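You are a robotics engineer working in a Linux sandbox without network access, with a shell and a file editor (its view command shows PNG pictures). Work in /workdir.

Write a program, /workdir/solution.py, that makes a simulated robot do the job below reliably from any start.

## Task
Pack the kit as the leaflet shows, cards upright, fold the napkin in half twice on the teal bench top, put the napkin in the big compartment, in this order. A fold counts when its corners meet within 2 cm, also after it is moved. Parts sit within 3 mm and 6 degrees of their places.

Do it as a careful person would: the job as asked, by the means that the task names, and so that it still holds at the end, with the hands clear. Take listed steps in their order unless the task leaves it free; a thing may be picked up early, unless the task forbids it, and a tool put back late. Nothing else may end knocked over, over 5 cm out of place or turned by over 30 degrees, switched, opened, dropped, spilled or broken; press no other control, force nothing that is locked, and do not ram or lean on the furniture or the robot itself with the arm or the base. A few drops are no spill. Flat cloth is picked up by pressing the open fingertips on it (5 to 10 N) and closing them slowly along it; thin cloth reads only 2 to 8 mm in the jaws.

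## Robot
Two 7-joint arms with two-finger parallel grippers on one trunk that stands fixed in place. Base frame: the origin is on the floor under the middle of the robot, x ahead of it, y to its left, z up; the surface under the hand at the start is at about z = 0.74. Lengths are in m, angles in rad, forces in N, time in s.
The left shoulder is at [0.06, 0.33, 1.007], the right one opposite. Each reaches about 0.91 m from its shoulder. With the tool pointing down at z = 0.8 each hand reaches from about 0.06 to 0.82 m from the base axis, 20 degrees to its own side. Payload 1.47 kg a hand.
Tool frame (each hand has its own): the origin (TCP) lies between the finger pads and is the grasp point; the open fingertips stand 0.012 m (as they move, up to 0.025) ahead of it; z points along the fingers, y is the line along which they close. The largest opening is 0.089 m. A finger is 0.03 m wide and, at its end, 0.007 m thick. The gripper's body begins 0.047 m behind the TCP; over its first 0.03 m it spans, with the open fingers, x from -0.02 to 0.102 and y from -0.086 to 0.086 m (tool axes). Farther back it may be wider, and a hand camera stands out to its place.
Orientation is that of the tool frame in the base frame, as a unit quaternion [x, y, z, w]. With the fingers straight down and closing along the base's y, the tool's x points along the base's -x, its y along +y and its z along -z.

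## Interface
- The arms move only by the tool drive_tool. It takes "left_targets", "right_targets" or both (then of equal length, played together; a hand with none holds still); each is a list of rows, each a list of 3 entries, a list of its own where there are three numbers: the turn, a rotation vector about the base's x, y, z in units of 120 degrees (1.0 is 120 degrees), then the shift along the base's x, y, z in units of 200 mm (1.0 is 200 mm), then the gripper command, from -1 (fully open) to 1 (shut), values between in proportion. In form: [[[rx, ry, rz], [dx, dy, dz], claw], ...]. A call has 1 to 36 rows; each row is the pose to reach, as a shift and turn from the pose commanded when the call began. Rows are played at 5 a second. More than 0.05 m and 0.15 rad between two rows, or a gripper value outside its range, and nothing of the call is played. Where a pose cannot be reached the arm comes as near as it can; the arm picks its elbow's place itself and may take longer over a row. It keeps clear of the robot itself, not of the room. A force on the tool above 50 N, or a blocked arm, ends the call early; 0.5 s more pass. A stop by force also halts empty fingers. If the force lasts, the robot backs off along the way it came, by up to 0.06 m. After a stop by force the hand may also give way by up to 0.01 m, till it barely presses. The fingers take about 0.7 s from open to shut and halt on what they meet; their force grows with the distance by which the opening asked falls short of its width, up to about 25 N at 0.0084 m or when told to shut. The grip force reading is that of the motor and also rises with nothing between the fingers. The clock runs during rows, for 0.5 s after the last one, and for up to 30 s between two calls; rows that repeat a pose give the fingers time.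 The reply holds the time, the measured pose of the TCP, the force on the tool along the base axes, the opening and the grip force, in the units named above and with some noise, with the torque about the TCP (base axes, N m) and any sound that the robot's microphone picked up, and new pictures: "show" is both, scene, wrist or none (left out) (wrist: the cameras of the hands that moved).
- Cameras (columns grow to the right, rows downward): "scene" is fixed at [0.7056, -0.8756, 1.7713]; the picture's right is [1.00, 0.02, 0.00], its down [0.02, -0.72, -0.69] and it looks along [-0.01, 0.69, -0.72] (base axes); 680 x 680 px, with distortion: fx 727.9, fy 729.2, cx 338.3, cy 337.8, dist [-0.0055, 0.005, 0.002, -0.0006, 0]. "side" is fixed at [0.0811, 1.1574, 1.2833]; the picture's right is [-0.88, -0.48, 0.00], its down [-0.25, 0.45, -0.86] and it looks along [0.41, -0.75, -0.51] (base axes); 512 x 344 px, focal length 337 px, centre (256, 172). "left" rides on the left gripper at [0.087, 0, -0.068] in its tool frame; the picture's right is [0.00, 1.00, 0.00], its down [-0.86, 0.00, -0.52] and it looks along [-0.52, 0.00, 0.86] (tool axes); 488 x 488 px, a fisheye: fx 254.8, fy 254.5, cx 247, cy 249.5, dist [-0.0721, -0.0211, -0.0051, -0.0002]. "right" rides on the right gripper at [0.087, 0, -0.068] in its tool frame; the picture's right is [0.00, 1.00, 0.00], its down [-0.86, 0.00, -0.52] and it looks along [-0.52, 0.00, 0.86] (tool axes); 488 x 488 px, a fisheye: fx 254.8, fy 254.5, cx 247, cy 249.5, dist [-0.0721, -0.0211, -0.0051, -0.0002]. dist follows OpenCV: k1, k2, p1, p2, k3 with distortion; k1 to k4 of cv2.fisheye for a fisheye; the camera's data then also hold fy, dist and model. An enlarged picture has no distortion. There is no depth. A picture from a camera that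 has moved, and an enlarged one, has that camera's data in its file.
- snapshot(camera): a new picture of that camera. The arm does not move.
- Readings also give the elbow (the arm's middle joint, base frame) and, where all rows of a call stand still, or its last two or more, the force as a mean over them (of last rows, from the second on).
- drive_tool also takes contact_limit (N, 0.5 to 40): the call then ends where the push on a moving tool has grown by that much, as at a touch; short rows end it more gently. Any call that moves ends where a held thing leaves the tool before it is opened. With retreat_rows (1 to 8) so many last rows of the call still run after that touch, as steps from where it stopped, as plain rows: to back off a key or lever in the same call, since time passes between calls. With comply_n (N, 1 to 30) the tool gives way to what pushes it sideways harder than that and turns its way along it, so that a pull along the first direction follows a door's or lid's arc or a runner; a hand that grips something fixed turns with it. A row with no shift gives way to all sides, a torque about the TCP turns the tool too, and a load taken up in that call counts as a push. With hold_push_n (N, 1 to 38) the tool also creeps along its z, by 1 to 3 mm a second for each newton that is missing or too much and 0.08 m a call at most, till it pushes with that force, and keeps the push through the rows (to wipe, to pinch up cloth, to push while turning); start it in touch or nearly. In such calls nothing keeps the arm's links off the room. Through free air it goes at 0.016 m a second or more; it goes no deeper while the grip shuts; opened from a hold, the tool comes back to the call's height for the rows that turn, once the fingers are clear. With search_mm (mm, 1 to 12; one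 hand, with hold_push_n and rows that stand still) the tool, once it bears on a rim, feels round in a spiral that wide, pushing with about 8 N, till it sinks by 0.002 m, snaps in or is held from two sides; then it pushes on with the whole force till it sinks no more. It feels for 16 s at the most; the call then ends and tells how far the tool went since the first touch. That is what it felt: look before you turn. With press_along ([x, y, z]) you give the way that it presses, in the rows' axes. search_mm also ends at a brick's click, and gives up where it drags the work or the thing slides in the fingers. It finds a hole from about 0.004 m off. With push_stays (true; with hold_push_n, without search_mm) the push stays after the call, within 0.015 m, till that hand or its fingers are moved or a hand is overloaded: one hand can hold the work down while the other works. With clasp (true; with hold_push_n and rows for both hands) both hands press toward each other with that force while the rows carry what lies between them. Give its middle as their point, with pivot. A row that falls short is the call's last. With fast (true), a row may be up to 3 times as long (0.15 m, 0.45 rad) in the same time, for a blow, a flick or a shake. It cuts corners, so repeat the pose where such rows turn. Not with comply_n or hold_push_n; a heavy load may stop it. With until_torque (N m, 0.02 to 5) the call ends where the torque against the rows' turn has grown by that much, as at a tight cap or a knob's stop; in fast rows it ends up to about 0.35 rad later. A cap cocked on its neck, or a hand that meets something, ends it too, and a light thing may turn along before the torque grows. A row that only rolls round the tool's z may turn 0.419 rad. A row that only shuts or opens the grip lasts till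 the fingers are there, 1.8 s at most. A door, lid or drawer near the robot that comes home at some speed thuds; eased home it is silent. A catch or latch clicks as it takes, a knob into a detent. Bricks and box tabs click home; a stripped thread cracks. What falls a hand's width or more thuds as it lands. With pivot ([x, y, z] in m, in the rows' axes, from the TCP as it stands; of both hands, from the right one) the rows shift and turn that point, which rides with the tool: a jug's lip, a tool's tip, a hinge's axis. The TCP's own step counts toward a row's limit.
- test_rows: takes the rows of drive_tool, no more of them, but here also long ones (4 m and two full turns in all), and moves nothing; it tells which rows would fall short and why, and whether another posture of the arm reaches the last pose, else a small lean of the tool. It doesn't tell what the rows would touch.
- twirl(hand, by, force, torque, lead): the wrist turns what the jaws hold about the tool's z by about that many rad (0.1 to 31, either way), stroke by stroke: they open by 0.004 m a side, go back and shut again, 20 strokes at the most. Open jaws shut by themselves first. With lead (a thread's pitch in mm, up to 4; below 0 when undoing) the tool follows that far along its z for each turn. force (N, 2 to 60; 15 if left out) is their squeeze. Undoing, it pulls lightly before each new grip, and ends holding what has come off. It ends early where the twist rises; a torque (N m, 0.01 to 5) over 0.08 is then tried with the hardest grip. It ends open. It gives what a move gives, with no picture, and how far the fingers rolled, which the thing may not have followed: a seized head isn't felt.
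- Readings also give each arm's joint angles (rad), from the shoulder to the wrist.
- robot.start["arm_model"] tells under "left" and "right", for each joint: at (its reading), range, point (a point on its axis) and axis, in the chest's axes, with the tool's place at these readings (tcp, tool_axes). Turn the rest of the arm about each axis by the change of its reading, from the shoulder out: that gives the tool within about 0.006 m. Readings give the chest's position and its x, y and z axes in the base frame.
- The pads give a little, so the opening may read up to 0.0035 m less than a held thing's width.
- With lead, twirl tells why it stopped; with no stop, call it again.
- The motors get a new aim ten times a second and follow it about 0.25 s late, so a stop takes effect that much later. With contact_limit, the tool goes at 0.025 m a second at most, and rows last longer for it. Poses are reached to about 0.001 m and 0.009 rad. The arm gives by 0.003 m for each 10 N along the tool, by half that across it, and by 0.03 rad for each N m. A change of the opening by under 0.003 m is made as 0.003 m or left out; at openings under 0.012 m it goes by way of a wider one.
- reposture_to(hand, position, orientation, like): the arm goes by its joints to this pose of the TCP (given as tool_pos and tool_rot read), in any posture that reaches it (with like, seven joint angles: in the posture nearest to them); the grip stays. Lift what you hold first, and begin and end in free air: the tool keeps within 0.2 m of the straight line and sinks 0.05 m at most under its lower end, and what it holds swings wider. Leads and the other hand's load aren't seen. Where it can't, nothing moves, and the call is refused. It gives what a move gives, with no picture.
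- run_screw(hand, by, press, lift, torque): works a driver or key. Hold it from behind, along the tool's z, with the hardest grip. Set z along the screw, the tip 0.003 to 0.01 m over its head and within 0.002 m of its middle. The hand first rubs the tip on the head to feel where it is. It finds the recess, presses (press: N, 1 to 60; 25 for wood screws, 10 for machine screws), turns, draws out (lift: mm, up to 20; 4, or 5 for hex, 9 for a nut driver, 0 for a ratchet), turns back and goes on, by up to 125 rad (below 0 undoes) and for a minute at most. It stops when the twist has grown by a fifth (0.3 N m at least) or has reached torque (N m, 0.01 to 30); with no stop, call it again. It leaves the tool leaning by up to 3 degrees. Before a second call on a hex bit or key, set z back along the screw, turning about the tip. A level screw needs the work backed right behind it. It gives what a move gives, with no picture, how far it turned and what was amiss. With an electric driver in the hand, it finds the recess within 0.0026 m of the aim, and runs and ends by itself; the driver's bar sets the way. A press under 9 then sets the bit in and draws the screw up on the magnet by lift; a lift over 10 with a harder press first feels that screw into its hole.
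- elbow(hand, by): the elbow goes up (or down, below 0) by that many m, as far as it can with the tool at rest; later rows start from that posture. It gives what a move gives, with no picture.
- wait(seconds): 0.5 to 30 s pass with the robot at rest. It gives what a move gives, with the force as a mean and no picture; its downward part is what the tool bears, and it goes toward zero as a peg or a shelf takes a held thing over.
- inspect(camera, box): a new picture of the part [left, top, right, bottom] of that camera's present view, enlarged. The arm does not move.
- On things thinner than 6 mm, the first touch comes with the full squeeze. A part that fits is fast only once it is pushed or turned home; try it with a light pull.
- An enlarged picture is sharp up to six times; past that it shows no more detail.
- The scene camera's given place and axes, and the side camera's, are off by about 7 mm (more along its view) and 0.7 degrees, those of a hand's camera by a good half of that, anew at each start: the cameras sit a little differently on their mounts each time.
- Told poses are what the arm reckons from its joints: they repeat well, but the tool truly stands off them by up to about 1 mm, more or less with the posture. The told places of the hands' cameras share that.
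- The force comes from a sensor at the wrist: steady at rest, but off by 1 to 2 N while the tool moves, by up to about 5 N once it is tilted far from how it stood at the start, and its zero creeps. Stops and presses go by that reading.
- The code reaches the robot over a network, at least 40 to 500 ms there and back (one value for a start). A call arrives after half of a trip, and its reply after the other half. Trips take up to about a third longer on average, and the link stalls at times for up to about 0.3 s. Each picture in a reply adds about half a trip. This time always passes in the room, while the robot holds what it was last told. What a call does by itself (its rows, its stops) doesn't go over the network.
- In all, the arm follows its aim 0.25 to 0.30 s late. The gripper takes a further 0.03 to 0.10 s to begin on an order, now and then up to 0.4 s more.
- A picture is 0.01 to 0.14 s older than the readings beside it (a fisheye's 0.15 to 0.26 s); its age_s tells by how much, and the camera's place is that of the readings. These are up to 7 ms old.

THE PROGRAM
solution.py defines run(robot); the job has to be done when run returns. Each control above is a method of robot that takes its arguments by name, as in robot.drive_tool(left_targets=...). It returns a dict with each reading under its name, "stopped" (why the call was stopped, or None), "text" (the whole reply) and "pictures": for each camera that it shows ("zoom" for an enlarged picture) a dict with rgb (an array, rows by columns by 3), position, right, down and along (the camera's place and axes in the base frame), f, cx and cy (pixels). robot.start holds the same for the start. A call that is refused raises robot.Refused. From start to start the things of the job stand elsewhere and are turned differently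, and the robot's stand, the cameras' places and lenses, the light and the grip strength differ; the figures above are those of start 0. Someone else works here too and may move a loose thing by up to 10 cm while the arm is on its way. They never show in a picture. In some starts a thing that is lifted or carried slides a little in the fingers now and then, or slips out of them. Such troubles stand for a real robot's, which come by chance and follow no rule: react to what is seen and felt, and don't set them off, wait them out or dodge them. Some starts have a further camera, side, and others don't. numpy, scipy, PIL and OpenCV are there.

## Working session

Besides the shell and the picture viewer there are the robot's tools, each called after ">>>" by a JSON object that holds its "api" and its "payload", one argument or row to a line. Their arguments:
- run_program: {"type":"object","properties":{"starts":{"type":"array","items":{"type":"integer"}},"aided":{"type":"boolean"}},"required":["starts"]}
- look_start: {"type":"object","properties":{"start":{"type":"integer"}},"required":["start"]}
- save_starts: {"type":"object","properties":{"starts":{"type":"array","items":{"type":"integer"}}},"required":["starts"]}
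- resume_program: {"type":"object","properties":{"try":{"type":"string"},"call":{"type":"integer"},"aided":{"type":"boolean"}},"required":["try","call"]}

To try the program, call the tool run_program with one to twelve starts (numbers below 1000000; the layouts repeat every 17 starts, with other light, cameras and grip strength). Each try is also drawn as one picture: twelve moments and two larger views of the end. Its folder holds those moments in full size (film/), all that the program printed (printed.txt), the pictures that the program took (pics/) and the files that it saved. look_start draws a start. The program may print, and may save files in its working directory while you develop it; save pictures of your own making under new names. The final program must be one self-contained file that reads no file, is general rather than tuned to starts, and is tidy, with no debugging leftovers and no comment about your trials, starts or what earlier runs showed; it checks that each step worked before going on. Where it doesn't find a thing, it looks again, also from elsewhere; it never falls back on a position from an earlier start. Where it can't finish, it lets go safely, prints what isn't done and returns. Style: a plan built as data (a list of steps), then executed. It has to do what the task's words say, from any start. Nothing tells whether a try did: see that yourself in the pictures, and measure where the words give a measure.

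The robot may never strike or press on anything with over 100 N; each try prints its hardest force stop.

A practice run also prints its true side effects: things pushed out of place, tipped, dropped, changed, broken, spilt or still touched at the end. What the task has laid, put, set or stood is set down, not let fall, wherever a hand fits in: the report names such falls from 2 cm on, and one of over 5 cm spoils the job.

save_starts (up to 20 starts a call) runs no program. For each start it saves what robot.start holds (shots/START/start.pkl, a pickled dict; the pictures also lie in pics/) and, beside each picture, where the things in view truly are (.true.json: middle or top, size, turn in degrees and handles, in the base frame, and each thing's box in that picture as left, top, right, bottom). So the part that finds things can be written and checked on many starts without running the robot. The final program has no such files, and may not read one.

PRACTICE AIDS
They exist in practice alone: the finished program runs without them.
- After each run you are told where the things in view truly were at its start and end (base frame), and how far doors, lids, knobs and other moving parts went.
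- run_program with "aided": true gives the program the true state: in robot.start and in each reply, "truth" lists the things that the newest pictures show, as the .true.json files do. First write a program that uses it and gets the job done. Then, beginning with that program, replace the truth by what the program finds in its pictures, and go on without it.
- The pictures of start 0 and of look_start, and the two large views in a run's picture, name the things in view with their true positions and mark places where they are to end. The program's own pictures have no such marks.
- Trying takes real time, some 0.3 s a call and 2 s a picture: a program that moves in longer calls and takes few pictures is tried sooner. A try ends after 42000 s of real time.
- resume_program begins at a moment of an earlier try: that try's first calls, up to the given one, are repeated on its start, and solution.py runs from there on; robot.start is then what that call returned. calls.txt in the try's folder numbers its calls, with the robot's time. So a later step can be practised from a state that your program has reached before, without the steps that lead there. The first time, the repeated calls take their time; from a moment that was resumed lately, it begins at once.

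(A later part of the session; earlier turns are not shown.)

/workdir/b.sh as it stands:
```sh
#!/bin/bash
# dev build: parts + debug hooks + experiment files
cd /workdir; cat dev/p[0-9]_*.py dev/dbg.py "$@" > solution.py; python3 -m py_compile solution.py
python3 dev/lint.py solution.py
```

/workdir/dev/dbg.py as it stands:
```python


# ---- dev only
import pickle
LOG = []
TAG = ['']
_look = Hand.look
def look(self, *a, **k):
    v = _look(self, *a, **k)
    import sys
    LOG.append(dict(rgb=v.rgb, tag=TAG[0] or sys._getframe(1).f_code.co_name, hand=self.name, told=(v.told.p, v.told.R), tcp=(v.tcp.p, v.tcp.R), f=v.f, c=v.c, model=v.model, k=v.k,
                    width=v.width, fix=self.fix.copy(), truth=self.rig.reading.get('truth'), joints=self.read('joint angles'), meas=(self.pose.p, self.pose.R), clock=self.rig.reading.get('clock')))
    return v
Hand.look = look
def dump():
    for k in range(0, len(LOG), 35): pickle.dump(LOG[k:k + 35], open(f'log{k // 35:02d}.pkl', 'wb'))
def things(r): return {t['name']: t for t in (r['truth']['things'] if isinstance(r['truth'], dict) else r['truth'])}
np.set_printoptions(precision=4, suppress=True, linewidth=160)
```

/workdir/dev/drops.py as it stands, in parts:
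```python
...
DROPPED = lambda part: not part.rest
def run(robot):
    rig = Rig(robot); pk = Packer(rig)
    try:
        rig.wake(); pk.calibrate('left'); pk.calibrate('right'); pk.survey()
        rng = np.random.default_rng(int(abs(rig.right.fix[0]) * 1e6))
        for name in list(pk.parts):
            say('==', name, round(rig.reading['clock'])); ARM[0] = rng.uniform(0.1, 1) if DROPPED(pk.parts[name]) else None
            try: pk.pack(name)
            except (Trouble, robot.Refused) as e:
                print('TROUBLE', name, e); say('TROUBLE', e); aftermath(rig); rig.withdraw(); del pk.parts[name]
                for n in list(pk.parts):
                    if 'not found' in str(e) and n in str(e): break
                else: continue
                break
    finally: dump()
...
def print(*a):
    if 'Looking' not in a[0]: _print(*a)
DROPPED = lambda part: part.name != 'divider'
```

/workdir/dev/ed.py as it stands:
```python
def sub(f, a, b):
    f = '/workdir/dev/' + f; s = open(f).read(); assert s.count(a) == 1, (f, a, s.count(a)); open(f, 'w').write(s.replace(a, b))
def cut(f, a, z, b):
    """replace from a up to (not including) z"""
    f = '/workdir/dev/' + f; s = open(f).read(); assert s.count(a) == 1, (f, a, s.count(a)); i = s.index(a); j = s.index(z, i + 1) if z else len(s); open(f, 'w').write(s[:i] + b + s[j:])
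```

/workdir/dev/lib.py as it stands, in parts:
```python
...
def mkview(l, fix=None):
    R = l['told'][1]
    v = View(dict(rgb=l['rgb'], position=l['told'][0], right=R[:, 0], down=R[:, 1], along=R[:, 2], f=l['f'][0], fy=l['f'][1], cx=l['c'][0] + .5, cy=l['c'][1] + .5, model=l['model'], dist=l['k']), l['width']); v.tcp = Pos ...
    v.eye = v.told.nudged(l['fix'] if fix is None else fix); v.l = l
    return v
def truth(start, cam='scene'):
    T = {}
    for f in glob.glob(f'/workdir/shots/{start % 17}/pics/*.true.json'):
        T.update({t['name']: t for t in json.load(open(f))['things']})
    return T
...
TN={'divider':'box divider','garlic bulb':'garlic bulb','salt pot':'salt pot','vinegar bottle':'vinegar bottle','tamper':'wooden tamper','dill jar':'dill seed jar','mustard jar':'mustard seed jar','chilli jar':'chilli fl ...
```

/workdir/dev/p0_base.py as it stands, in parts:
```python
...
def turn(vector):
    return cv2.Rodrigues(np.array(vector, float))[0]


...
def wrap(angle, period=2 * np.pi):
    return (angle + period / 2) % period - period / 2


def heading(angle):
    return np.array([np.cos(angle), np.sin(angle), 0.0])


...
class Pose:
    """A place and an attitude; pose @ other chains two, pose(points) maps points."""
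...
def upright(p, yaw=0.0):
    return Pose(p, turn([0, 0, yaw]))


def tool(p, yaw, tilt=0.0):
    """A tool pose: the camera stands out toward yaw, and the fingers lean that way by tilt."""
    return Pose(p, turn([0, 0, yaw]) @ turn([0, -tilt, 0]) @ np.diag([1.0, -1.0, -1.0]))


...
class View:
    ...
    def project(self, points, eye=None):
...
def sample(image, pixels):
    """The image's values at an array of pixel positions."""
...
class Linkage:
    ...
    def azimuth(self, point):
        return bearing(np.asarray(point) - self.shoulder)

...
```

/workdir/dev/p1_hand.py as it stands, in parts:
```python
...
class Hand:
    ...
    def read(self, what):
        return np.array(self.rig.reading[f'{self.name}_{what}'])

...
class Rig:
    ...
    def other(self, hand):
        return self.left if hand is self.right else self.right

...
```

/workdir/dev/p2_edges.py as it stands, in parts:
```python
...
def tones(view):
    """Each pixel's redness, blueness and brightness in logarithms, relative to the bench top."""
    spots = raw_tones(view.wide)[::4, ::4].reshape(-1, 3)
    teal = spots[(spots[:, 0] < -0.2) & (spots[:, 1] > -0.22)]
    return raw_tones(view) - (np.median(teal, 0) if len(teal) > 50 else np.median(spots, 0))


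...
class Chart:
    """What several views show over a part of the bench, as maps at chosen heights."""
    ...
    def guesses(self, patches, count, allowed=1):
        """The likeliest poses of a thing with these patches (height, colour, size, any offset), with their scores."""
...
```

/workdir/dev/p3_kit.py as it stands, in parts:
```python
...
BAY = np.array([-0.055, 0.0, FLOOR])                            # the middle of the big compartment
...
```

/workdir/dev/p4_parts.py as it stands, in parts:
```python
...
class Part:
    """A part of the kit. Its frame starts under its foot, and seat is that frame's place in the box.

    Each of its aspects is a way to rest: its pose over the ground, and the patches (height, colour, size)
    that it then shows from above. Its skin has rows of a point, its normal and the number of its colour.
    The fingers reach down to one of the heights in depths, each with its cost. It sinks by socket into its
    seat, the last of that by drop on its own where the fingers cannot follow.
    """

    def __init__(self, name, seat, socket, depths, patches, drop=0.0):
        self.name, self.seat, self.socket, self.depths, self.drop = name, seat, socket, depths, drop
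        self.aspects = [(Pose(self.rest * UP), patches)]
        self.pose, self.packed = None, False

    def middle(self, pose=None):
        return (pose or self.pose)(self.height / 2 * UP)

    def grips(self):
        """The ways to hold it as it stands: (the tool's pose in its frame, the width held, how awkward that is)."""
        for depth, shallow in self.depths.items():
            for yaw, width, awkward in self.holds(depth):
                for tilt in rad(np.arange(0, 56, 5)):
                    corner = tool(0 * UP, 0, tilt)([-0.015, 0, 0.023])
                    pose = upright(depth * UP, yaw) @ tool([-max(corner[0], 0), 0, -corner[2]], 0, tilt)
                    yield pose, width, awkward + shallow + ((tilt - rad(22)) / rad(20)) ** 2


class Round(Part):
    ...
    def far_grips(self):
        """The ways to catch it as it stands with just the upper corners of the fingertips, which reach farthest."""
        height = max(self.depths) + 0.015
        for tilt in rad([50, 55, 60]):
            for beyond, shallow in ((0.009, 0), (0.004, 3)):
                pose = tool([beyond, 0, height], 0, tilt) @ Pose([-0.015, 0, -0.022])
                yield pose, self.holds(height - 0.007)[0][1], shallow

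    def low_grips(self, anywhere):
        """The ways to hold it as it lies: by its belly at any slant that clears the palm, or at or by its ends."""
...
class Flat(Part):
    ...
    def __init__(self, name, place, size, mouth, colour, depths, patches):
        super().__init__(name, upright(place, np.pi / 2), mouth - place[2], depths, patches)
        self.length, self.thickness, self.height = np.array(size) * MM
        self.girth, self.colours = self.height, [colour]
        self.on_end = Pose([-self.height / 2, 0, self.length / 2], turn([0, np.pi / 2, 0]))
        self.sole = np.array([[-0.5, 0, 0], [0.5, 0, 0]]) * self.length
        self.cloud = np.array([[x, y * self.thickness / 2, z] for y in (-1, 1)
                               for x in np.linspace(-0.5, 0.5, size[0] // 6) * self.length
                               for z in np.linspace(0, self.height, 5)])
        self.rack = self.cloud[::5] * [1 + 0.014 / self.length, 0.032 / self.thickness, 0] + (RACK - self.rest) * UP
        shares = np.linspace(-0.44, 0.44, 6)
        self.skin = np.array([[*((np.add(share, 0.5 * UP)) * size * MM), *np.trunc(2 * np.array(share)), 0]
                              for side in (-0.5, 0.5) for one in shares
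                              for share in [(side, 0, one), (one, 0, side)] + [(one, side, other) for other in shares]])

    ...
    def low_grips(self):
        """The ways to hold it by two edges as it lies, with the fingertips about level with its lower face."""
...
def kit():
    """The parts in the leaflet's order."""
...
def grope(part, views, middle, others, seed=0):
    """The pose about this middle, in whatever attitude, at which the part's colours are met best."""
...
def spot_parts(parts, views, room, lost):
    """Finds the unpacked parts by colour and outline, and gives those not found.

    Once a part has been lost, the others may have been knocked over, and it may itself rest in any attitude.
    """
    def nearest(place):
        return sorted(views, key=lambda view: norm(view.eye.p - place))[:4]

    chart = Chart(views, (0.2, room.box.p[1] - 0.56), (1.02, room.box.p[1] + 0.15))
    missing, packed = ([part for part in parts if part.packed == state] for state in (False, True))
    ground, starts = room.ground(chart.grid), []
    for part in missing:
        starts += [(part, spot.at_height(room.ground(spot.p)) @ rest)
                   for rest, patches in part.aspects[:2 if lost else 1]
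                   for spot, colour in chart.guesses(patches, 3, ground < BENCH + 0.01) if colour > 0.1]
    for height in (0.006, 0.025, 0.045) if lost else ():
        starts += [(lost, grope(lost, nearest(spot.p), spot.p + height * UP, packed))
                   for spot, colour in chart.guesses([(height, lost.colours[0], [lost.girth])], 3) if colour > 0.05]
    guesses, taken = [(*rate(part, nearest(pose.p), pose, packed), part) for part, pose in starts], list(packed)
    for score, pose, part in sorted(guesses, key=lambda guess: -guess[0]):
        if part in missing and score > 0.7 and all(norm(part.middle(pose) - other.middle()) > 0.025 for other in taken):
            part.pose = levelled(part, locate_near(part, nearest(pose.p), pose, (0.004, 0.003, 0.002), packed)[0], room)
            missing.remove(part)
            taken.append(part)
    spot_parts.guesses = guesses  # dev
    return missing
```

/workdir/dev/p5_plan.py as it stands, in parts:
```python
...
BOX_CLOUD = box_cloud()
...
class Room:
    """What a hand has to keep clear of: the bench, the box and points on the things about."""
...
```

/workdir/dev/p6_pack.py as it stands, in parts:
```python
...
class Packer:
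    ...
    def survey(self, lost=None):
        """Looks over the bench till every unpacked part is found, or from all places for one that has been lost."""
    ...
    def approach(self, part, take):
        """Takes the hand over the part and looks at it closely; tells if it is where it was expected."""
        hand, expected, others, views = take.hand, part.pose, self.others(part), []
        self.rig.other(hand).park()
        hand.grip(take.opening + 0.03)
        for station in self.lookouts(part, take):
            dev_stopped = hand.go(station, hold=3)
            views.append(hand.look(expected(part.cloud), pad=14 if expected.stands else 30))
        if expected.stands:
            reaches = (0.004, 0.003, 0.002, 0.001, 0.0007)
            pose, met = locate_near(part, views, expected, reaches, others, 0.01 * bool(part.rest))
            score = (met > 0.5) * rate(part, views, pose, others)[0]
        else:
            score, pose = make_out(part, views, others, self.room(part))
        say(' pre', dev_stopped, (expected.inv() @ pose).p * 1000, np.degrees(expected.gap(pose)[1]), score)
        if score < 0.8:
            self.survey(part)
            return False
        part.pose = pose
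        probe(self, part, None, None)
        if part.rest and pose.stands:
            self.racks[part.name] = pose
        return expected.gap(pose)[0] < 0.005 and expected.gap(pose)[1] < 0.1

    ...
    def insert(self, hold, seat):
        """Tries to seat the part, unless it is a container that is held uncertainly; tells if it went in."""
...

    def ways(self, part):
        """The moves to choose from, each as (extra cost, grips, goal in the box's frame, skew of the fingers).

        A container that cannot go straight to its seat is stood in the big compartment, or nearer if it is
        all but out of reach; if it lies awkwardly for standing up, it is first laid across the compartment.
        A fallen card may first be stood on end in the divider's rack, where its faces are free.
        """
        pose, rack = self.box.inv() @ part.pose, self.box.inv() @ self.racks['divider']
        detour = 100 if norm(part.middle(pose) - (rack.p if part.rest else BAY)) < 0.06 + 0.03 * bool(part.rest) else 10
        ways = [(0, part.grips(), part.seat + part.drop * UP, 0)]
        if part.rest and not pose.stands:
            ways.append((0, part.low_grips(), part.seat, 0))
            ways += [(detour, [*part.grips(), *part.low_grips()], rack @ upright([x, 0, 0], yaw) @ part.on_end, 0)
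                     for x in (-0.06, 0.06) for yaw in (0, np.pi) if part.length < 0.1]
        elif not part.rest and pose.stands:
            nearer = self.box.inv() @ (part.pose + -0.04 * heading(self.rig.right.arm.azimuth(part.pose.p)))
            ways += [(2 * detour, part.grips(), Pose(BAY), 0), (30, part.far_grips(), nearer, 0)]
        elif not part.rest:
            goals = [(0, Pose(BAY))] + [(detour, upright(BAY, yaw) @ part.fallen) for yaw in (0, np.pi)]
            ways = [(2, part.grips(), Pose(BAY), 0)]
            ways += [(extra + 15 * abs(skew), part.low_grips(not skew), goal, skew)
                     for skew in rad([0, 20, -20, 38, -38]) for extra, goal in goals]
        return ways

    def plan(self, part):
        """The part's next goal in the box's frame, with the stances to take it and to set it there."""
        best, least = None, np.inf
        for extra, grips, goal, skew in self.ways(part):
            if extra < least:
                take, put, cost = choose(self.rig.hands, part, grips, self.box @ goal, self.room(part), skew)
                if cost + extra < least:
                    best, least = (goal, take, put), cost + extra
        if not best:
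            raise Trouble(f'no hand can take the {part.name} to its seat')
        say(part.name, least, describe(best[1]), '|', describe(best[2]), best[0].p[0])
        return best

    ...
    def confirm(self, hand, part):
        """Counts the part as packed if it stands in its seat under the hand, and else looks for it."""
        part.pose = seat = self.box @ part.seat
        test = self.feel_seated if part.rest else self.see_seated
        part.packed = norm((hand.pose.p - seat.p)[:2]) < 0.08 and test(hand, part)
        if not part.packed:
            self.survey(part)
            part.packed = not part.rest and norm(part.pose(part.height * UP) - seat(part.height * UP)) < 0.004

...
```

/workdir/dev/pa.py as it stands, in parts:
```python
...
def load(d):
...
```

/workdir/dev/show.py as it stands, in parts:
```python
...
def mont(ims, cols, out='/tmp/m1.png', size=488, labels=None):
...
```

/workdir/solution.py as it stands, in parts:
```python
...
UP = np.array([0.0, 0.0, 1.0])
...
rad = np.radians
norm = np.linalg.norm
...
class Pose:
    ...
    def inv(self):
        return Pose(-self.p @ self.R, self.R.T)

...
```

```bash
cd /workdir/dev && python3 - <<'E'
from ed import *
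sub('p4_parts.py', '''        """The ways to hold it as it stands: (the tool's pose in its frame, the width held, how awkward that is)."""''', '''        """The ways to hold it from its top: (the tool's pose in its frame, the width held, how awkward that is)."""''')
sub('p4_parts.py', '''                for tilt in rad(np.arange(0, 56, 5)):
                    corner = tool(0 * UP, 0, tilt)([-0.015, 0, 0.023])
                    pose = upright(depth * UP, yaw) @ tool([-max(corner[0], 0), 0, -corner[2]], 0, tilt)
                    yield pose, width, awkward + shallow + ((tilt - rad(22)) / rad(20)) ** 2
''', '''                for tilt in rad(np.arange(0 if self.pose.stands else -55, 56, 5)):
                    corner = tool(0 * UP, 0, abs(tilt))([-0.015, 0, 0.023])
                    pose = upright(depth * UP, yaw) @ tool([-np.sign(tilt) * max(corner[0], 0), 0, -corner[2]], 0, tilt)
                    yield pose, width, awkward + shallow + ((abs(tilt) - rad(22)) / rad(20)) ** 2
''')
sub('p6_pack.py', '''            ways += [(detour, [*part.grips(), *part.low_grips()], rack @ upright([x, 0, 0], yaw) @ part.on_end, 0)
                     for x in (-0.06, 0.06) for yaw in (0, np.pi) if part.length < 0.1]
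''', '''            stands = [(0, Pose()), (8, part.on_end), (8, upright(0 * UP, np.pi) @ part.on_end)]
            ways += [(detour + extra, [*part.grips(), *part.low_grips()], rack @ (stand + [x, 0, 0]), 0)
                     for extra, stand in stands for x in (-0.06, 0.06) if part.length < 0.1]
''')
E
time OMP_NUM_THREADS=1 python3 mc_flat.py "[0,1,2,4,6,7,8,10,12,13,15,16]" 2>&1 | tail -20; python3 - <<'E'
import sys; sys.path.insert(0,'/workdir/dev')
from tplan import *
for n in range(0,17,2):
    T = truth(n); print(n, [(np.round(T[k]['centre'][:2], 2).tolist(), T[k]['yaw']) for k in ('gift box', 'box divider', 'gift card', 'kit price ticket')])
E
```

```text
0 gift [-61. -17.] top23 gap41 | 24 l w58 sw-39 t-15 r0 > l w58 sw-50 t75 r-0 13s | 113 l w58 sw-50 t75 r-0 | 9  | 113 
1 gift [-55. -43.] top-161 gap15 | 25 l w58 sw-34 t-15 r0 > l w58 sw-48 t75 r-0 12s | 9 l w3 sw45 t55 r-0 | 9  | 5 
2 pric [ 106. -249.] top-54 gap39 | 19 r w48 sw-65 t-15 r-0 > r w48 sw66 t75 r-0 10s | 3 r w4 sw-26 t15 r0 | 3  | 3 
4 gift [-74.  31.] top84 gap36 | 27 r w58 sw-28 t-15 r-0 > r w58 sw92 t75 r-0 7s | 24 r w3 sw0 t35 r-0 | 17  | 17 
6 gift [-60. -16.] top33 gap40 | 27 r w58 sw-85 t-15 r-0 > r w58 sw79 t75 r-0 8s | 4 l w3 sw52 t55 r-0 | 14  | 5 
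7 gift [-79. -48.] top144 gap9 | 24 r w58 sw26 t-15 r-0 > r w58 sw75 t75 r-0 13s | 7 l w3 sw44 t55 r-0 | 8  | 5 
8 pric [ -54. -307.] top43 gap58 | 19 r w48 sw47 t-15 r0 > r w48 sw78 t75 r-0 6s | 4 l w48 sw-39 t20 r0 | 3  | 3 
10 gift [-26. -40.] top157 gap17 | 28 r w58 sw40 t-15 r-0 > r w58 sw80 t75 r-0 10s | 4 l w3 sw53 t65 r-0 | 13  | 5 
12 gift [ 129. -248.] top-120 gap7 | 31 r w58 sw-34 t22 r0 > r w58 sw-99 t-68 r0 3s | 4 l w3 sw45 t55 r-0 | 14  | 5 
13 gift [-265.   42.] top118 gap46 | 25 r w58 sw-30 t-15 r-0 > r w58 sw88 t75 r-0 5s | 4 l w3 sw62 t65 r-0 | 10  | 5 
15 gift [-19.  27.] top97 gap24 | 34 r w58 sw-24 t22 r-0 > r w58 sw-101 t-68 r0 6s | 114 r w58 sw79 t75 r-0 | 114  | 114 
16 gift [-35.  -3.] top-46 gap35 | 35 r w58 sw24 t-15 r0 > r w58 sw91 t75 r0 10s | 11 r w3 sw-1 t-35 r0 | 112  | 116 
0 [([0.65, 0.06], -89.0), ([0.63, -0.12], 0.0), ([0.8, -0.12], 0.0), ([0.9, -0.12], -76.0)]
2 [([0.57, 0.05], -92.0), ([0.6, -0.11], -1.0), ([0.76, -0.11], -1.0), ([0.79, -0.25], -89.0)]
4 [([0.63, -0.16], -90.0), ([0.58, -0.32], 1.0), ([0.75, -0.32], 1.0), ([0.82, -0.39], -72.0)]
6 [([0.58, -0.06], -88.0), ([0.58, -0.22], 0.0), ([0.75, -0.22], 0.0), ([0.84, -0.3], -97.0)]
8 [([0.64, -0.07], -89.0), ([0.52, -0.26], -5.0), ([0.69, -0.28], -5.0), ([0.74, -0.41], -68.0)]
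10 [([0.58, -0.03], -92.0), ([0.58, -0.21], 2.0), ([0.75, -0.2], 2.0), ([0.7, -0.38], -73.0)]
12 [([0.63, -0.05], -89.0), ([0.57, -0.22], 0.0), ([0.74, -0.21], 0.0), ([0.84, -0.3], -64.0)]
14 [([0.6, -0.06], -92.0), ([0.57, -0.22], 0.0), ([0.74, -0.21], 0.0), ([0.86, -0.21], -95.0)]
16 [([0.62, -0.13], -94.0), ([0.53, -0.31], 1.0), ([0.7, -0.3], 1.0), ([0.74, -0.4], -82.0)]
real	1m33.464s
user	2m38.790s
sys	0m19.199s
```

```bash
cd /workdir/dev && python3 - <<'E'
from ed import *
sub('p4_parts.py', "Pose([-self.height / 2, 0, self.length / 2], turn([0, np.pi / 2, 0]))", "Pose([self.height / 2, 0, self.length / 2], turn([0, -np.pi / 2, 0]))")
cut('p6_pack.py', "    def ways(", "    def plan(", '''    def card_ways(self, part):
        """The moves for a card. A fallen one may first be stood in the divider's rack, if need be on end."""
        yield 0, part.grips(), part.seat, 0
        if not part.pose.stands:
            yield 0, part.low_grips(), part.seat, 0
            rack = self.racks['divider']
            detour = 100 if norm(part.middle() - rack.p) < 0.09 else 10
            rack = self.box.inv() @ upright(rack.p, wrap(rack.yaw, np.pi))
            for x, (extra, stand) in product((-0.06, 0.06), [(0, Pose()), (8, part.on_end)]):
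                if part.length < 0.1:
                    yield detour + extra, [*part.grips(), *part.low_grips()], rack @ (stand + [x, 0, 0]), 0

    def container_ways(self, part):
        """The moves for a container.

        One that cannot go straight to its seat is stood in the big compartment, or nearer if it is all but
        out of reach; if it lies awkwardly for standing up, it is first laid across the compartment.
        """
        detour = 100 if norm(part.middle() - self.box(BAY)) < 0.06 else 10
        if part.pose.stands:
            nearer = self.box.inv() @ (part.pose + -0.04 * heading(self.rig.right.arm.azimuth(part.pose.p)))
            yield 0, part.grips(), part.seat + part.drop * UP, 0
            yield 2 * detour, part.grips(), Pose(BAY), 0
            yield 30, part.far_grips(), nearer, 0
        else:
            yield 2, part.grips(), Pose(BAY), 0
            goals = [(0, Pose(BAY))] + [(detour, upright(BAY, yaw) @ part.fallen) for yaw in (0, np.pi)]
            for skew, (extra, goal) in product(rad([0, 20, -20, 38, -38]), goals):
                yield extra + 15 * abs(skew), part.low_grips(not skew), goal, skew

''')
sub('p6_pack.py', '''        """The part's next goal in the box's frame, with the stances to take it and to set it there."""
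''', '''        """The part's next goal in the box's frame, with the stances to take it and to set it there.

        It is the cheapest of the moves on offer, each given as (extra cost, grips, goal, skew of the fingers).
        """
''')
sub('p6_pack.py', "in self.ways(part):", "in self.card_ways(part) if part.rest else self.container_ways(part):")
E
time OMP_NUM_THREADS=1 python3 mc_flat.py "[0,1,3,4,9,15,16,18,19,21,22,24]" 2>&1 | tail -20
cat > tlost.py <<'E'
from lib import *
import lib, multiprocessing as mp
cv2.setNumThreads(1)
S = pickle.load(open('set101.pkl', 'rb'))
def one(job):
    i, n = job; o = S[i]; K = {p.name: p for p in kit()}; box = Pose(*o['box']); t0 = time.time()
    for m, p in K.items():
        t = o['T'].get(TN[m]); p.pose = box @ p.seat
        if t and t['tilt'] < 10 and m != n:
            p.pose = upright(np.array(t['centre']) - p.height / 2 * UP, rad(t['yaw'])); p.packed = norm(p.pose.p - box(p.seat.p)) < 0.005
    K = {m: p for m, p in K.items() if m == n or TN[m] in o['T'] and o['T'][TN[m]]['tilt'] < 10}
    V = [mkview(l) for l in o['views']]; p = K[n]; t = o['T'][TN[n]]
    missing = spot_parts(list(K.values()), V, Room(box, box(BOX_CLOUD)), p)
    wrong = [m[:4] for m, q in K.items() if q is not p and not q.packed and (q in missing or norm(q.middle() - o['T'][TN[m]]['centre']) > 0.006 or not q.pose.stands)]
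    sc = max([g[0] for g in spot_parts.guesses if g[2] is p] + [0])
    return i, n, t['tilt'], p in missing, round(norm(p.middle() - t['centre']) * 1000), round(np.degrees(np.arccos(p.pose.R[2, 2]))), round(sc, 2), wrong, time.time() - t0, (box.inv()(t['centre']) * 1000).round()
if __name__ == '__main__':
    jobs = [(i, n) for i, o in enumerate(S) for n in o['new'] if i not in (17, 21, 29, 43, 45)]
    if len(sys.argv) > 1: jobs = [j for j in jobs if eval(sys.argv[1])]
    with mp.Pool() as P: R = P.map(one, jobs, 1)
    good = [r for r in R if not r[3] and r[4] <= 10]
    print(len(good), 'of', len(R), round(np.mean([r[8] for r in R]), 1), 's; attitude off:', [(r[1][:4], r[2], r[5]) for r in good if abs(r[2] - r[5]) > 10 and r[1][:2] not in ('gi', 'pr')], 'low scores', sorted(r[6] for r in good)[:6])
    print('others wrong', [(r[0], r[7]) for r in R if r[7]])
    for r in R:
        if not any(r is g for g in good): print(r[0], r[1][:4], *r[2:7], r[9])
E
time OMP_NUM_THREADS=1 python3 tlost.py
```

```text
0 gift [-61. -17.] top23 gap41 | 28 r w58 sw-103 t-15 r-0 > r w58 sw70 t75 r-0 9s | 8 l w3 sw43 t75 r-0 | 20  | 5 
1 gift [-55. -43.] top-161 gap15 | 25 l w58 sw-34 t-15 r0 > l w58 sw-48 t75 r0 10s | 9 l w3 sw45 t55 r0 | 9  | 5 
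3 gift [-82.  30.] top-116 gap23 | 33 r w58 sw115 t-15 r0 > r w58 sw86 t75 r-0 7s | 3 l w3 sw52 t65 r-0 | 14  | 4 
4 gift [-74.  31.] top84 gap36 | 27 r w58 sw-28 t-15 r-0 > r w58 sw92 t75 r-0 6s | 24 r w3 sw0 t35 r-0 | 17  | 17 
9 gift [-98. -24.] top-34 gap11 | 26 r w58 sw27 t-15 r0 > r w58 sw-107 t75 r0 9s | 4 l w3 sw52 t55 r-0 | 13  | 5 
15 gift [-19.  27.] top97 gap24 | 40 r w58 sw-23 t30 r-0 > r w58 sw70 t-60 r0 5s | 4 l w3 sw53 t65 r0 | 17  | 5 
16 gift [-35.  -3.] top-46 gap35 | 36 r w58 sw25 t22 r0 > r w58 sw-88 t-68 r0 8s | 4 l w3 sw61 t65 r0 | 8  | 7 
18 gift [-26. -20.] top134 gap26 | 44 r w58 sw14 t30 r-0 > r w58 sw69 t-60 r0 9s | 9 l w3 sw45 t55 r0 | 9  | 5 
19 gift [-40. -43.] top60 gap20 | 31 r w58 sw-69 t30 r-0 > r w58 sw62 t-60 r0 8s | 9 l w3 sw44 t60 r-0 | 113  | 5 
21 gift [-15.   5.] top159 gap25 | 32 r w58 sw53 t30 r-0 > r w58 sw87 t-60 r0 6s | 6 l w3 sw58 t65 r-0 | 23  | 23 
22 gift [-63.   1.] top39 gap47 | 27 r w58 sw-83 t-15 r-0 > r w58 sw80 t75 r-0 9s | 4 l w3 sw55 t55 r-0 | 14  | 4 
24 gift [-2. 12.] top167 gap18 NONE
Still running in the background as job /tmp/bash_jobs.1000/9f80c75afd1f (pid 15757).
real	1m13.484s
user	1m42.766s
sys	0m35.236s
```

```bash
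tail -n +13 /tmp/bash_jobs.1000/9f80c75afd1f/stdout; cat /tmp/bash_jobs.1000/9f80c75afd1f/stderr | tail -4
```

```text
68 of 74 23.4 s; attitude off: [] low scores [np.float64(0.86), np.float64(1.14), np.float64(1.17), np.float64(1.19), np.float64(1.2), np.float64(1.23)]
others wrong [(18, ['salt']), (22, ['salt']), (35, ['dill']), (36, ['dill']), (37, ['dill']), (37, ['dill']), (39, ['salt']), (40, ['salt']), (40, ['salt']), (41, ['salt']), (48, ['salt']), (57, ['salt'])]
22 gift 52 False 278 95 1.36 [  33. -118.   42.]
47 pric 90 False 483 68 0.99 [ -11. -179.   18.]
59 tamp 96 False 217 88 0.99 [-45.   1.  21.]
61 tamp 96 False 337 97 0.89 [ -9. -65.  21.]
62 tamp 96 False 330 143 0.94 [-32. -35.  21.]
63 pric 110 False 788 40 1.01 [-201.  -56.   10.]

real	14m31.488s
user	27m10.400s
sys	0m2.119s
```

```bash
cd /workdir/dev && cat > t1.py <<'E'
from lib import *
S = pickle.load(open('set101.pkl', 'rb')); ims = []
for i, n in ((22, 'gift card'), (47, 'price ticket'), (63, 'price ticket'), (59, 'tamper'), (61, 'tamper'), (62, 'tamper')):
    o = S[i]; p = {p.name: p for p in kit()}[n]; box = Pose(*o['box']); V = [mkview(l) for l in o['views']]; c = np.array(o['T'][TN[n]]['centre'])
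    chart = Chart(V, (0.2, box.p[1] - 0.56), (1.02, box.p[1] + 0.15))
    print(i, n, [[(round(norm((s.p - c)[:2]) * 1000), round(k, 2)) for s, k in chart.guesses([(h, p.colours[0], [p.girth])], 8) if norm((s.p - c)[:2]) < 0.04] for h in (0.006, 0.025, 0.045)], [round(chart.guesses([(h, p.colours[0], [p.girth])], 3)[-1][1], 2) for h in (0.006, 0.025, 0.045)])
    v = min(V, key=lambda v: norm(v.eye.p - c)); px = v.project(c).round().astype(int); print('  tone', sample(tones(v), v.project(c[None]))[0], sample(tones(v), v.project(c + 0.05 * np.array([[1, 0, 0], [-1, 0, 0], [0, 1, 0]]))).round(2).tolist())
    ims.append(cv2.copyMakeBorder(v.rgb, 70, 70, 70, 70, 0)[px[1]:px[1] + 140, px[0]:px[0] + 140])
mont(ims, 3, size=350)
E
python3 t1.py | sed 's/\([0-9]\.[0-9][0-9]\)[0-9]*/\1/g'
```

```text
22 gift card [[(14, 0.42)], [(12, 0.48)], [(16, 0.42), (13, 0.4)]] [0.45, 0.48, 0.42]
  tone [ 0.3  -0.12  0.4 ] [[0.40, -0.23, -0.07], [0.38, -0.17, 0.60], [0.38, -0.18, 0.36]]
47 price ticket [[(6, 0.41)], [(2, 0.37)], []] [0.46, 0.42, 0.35]
  tone [ 0.32  0.03 -0.24] [[0.51, -0.15, 0.02], [0.50, -0.18, -0.17], [0.09, -0.0, -0.33]]
63 price ticket [[(2, 0.4)], [(13, 0.3)], []] [0.44, 0.42, 0.37]
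  tone [ 0.27  0.03 -0.08] [[0.38, -0.15, -0.56], [0.07, -0.00, 0.23], [0.07, -0.0, 0.11]]
59 tamper [[], [], []] [0.35, 0.4, 0.34]
  tone [ 0.43 -0.24  0.21] [[0.46, -0.27, 0.02], [0.46, -0.25, 0.02], [0.40, -0.21, 0.34]]
61 tamper [[], [], []] [0.41, 0.41, 0.34]
  tone [ 0.44 -0.23  0.36] [[0.46, -0.28, -0.28], [0.41, -0.20, 0.25], [0.46, -0.28, 0.17]]
62 tamper [[(27, 0.44)], [(29, 0.57), (23, 0.42)], [(33, 0.4), (24, 0.33)]] [0.49, 0.5, 0.45]
  tone [ 0.43 -0.23  0.11] [[0.46, -0.27, -0.15], [0.31, -0.05, 0.52], [0.44, -0.25, 0.02]]
```

View /tmp/m1.png

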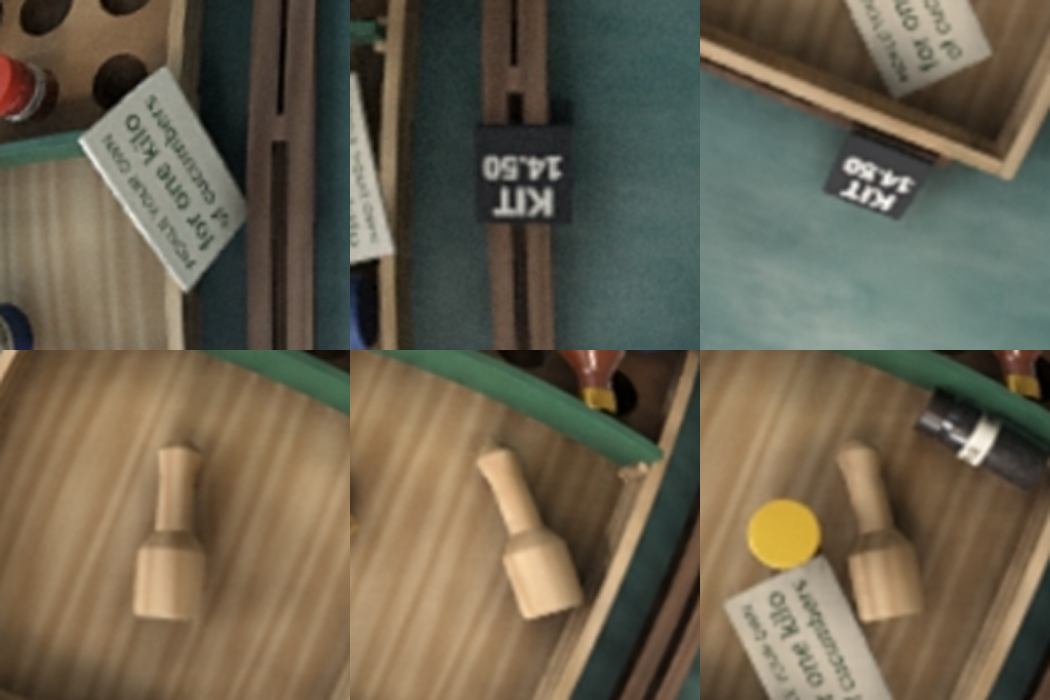

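```bash
cd /workdir/dev && python3 - <<'E'
from ed import *
f = 'p4_parts.py'
cut(f, "    for height in (0.006, 0.025, 0.045) if lost", "    guesses, taken", '''    for height, brighter in ((0.008, 0), (0.03, 0), (0.025, 0.45)) if lost else ():
        patch = height, np.add(lost.colours[0], [[0, 0], [0, 0], [brighter, 0]]), [lost.girth]
        starts += [(lost, grope(lost, nearest(spot.p), spot.p + height * UP, packed))
                   for spot, colour in chart.guesses([patch], 7) if colour > 0.05]
''')
sub(f, '''        if part in missing and score > 0.7 and all(norm(part.middle(pose) - other.middle()) > 0.025 for other in taken):
''', '''        ruled_out = part.absent + [other.middle() for other in taken]
        if part in missing and score > 0.7 and all(norm(part.middle(pose) - place) > 0.025 for place in ruled_out):
''')
sub(f, "        self.pose, self.packed = None, False\n", "        self.pose, self.packed, self.absent = None, False, []\n")
sub(f, '''    seat, the last of that by drop on its own where the fingers cannot follow.
''', '''    seat, the last of that by drop on its own where the fingers cannot follow. Once it has fallen, absent lists
    the places where a close look did not find it.
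''')
f = 'p6_pack.py'
sub(f, '''        if score < 0.8:
            self.survey(part)
''', '''        if score < 0.8:
            part.absent += [] if expected.stands else [part.middle()]
            self.survey(part)
''')
sub(f, "        if not part.packed:\n            self.survey(part)", "        if not part.packed:\n            part.absent = []\n            self.survey(part)")
s = open('drops.py').read().rsplit('DROPPED', 1)[0] + "DROPPED = lambda part: part.name in ('gift card', 'price ticket')\n"
s = s.replace("for name in list(pk.parts):\n            say", "for name in ORDER:\n            say") + "ORDER = ['divider', 'gift card', 'price ticket']\n"
open('drops.py', 'w').write(s)
E
time OMP_NUM_THREADS=1 python3 tlost.py "j[0] in (22,47,63,59,61,62) and j[1][:2] in 'gi pr ta'"; cd ..; ./b.sh dev/pk.py dev/full.py dev/drops.py
```

```text
5 of 7 21.7 s; attitude off: [] low scores [np.float64(1.11), np.float64(1.26), np.float64(1.32), np.float64(1.48), np.float64(1.73)]
others wrong [(22, ['salt'])]
59 tamp 96 False 217 78 0.99 [-45.   1.  21.]
61 tamp 96 False 205 80 1.03 [ -9. -65.  21.]
real	1m24.474s
user	2m28.640s
sys	0m0.789s
```

```bash
cd /workdir && python3 - <<'E'
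s = open('dev/drops.py').read().rsplit('DROPPED', 1)[0]
s = s.replace("for name in ORDER:\n            say", "extra = list(pk.parts)[rng.integers(1, 7)]; DROPPED = lambda part: part.name in ('gift card', 'price ticket', extra)\n        for name in list(pk.parts):\n            say")
open('dev/drops.py', 'w').write(s)
E
./b.sh dev/pk.py dev/full.py dev/drops.py
```

```text
(no output)
```

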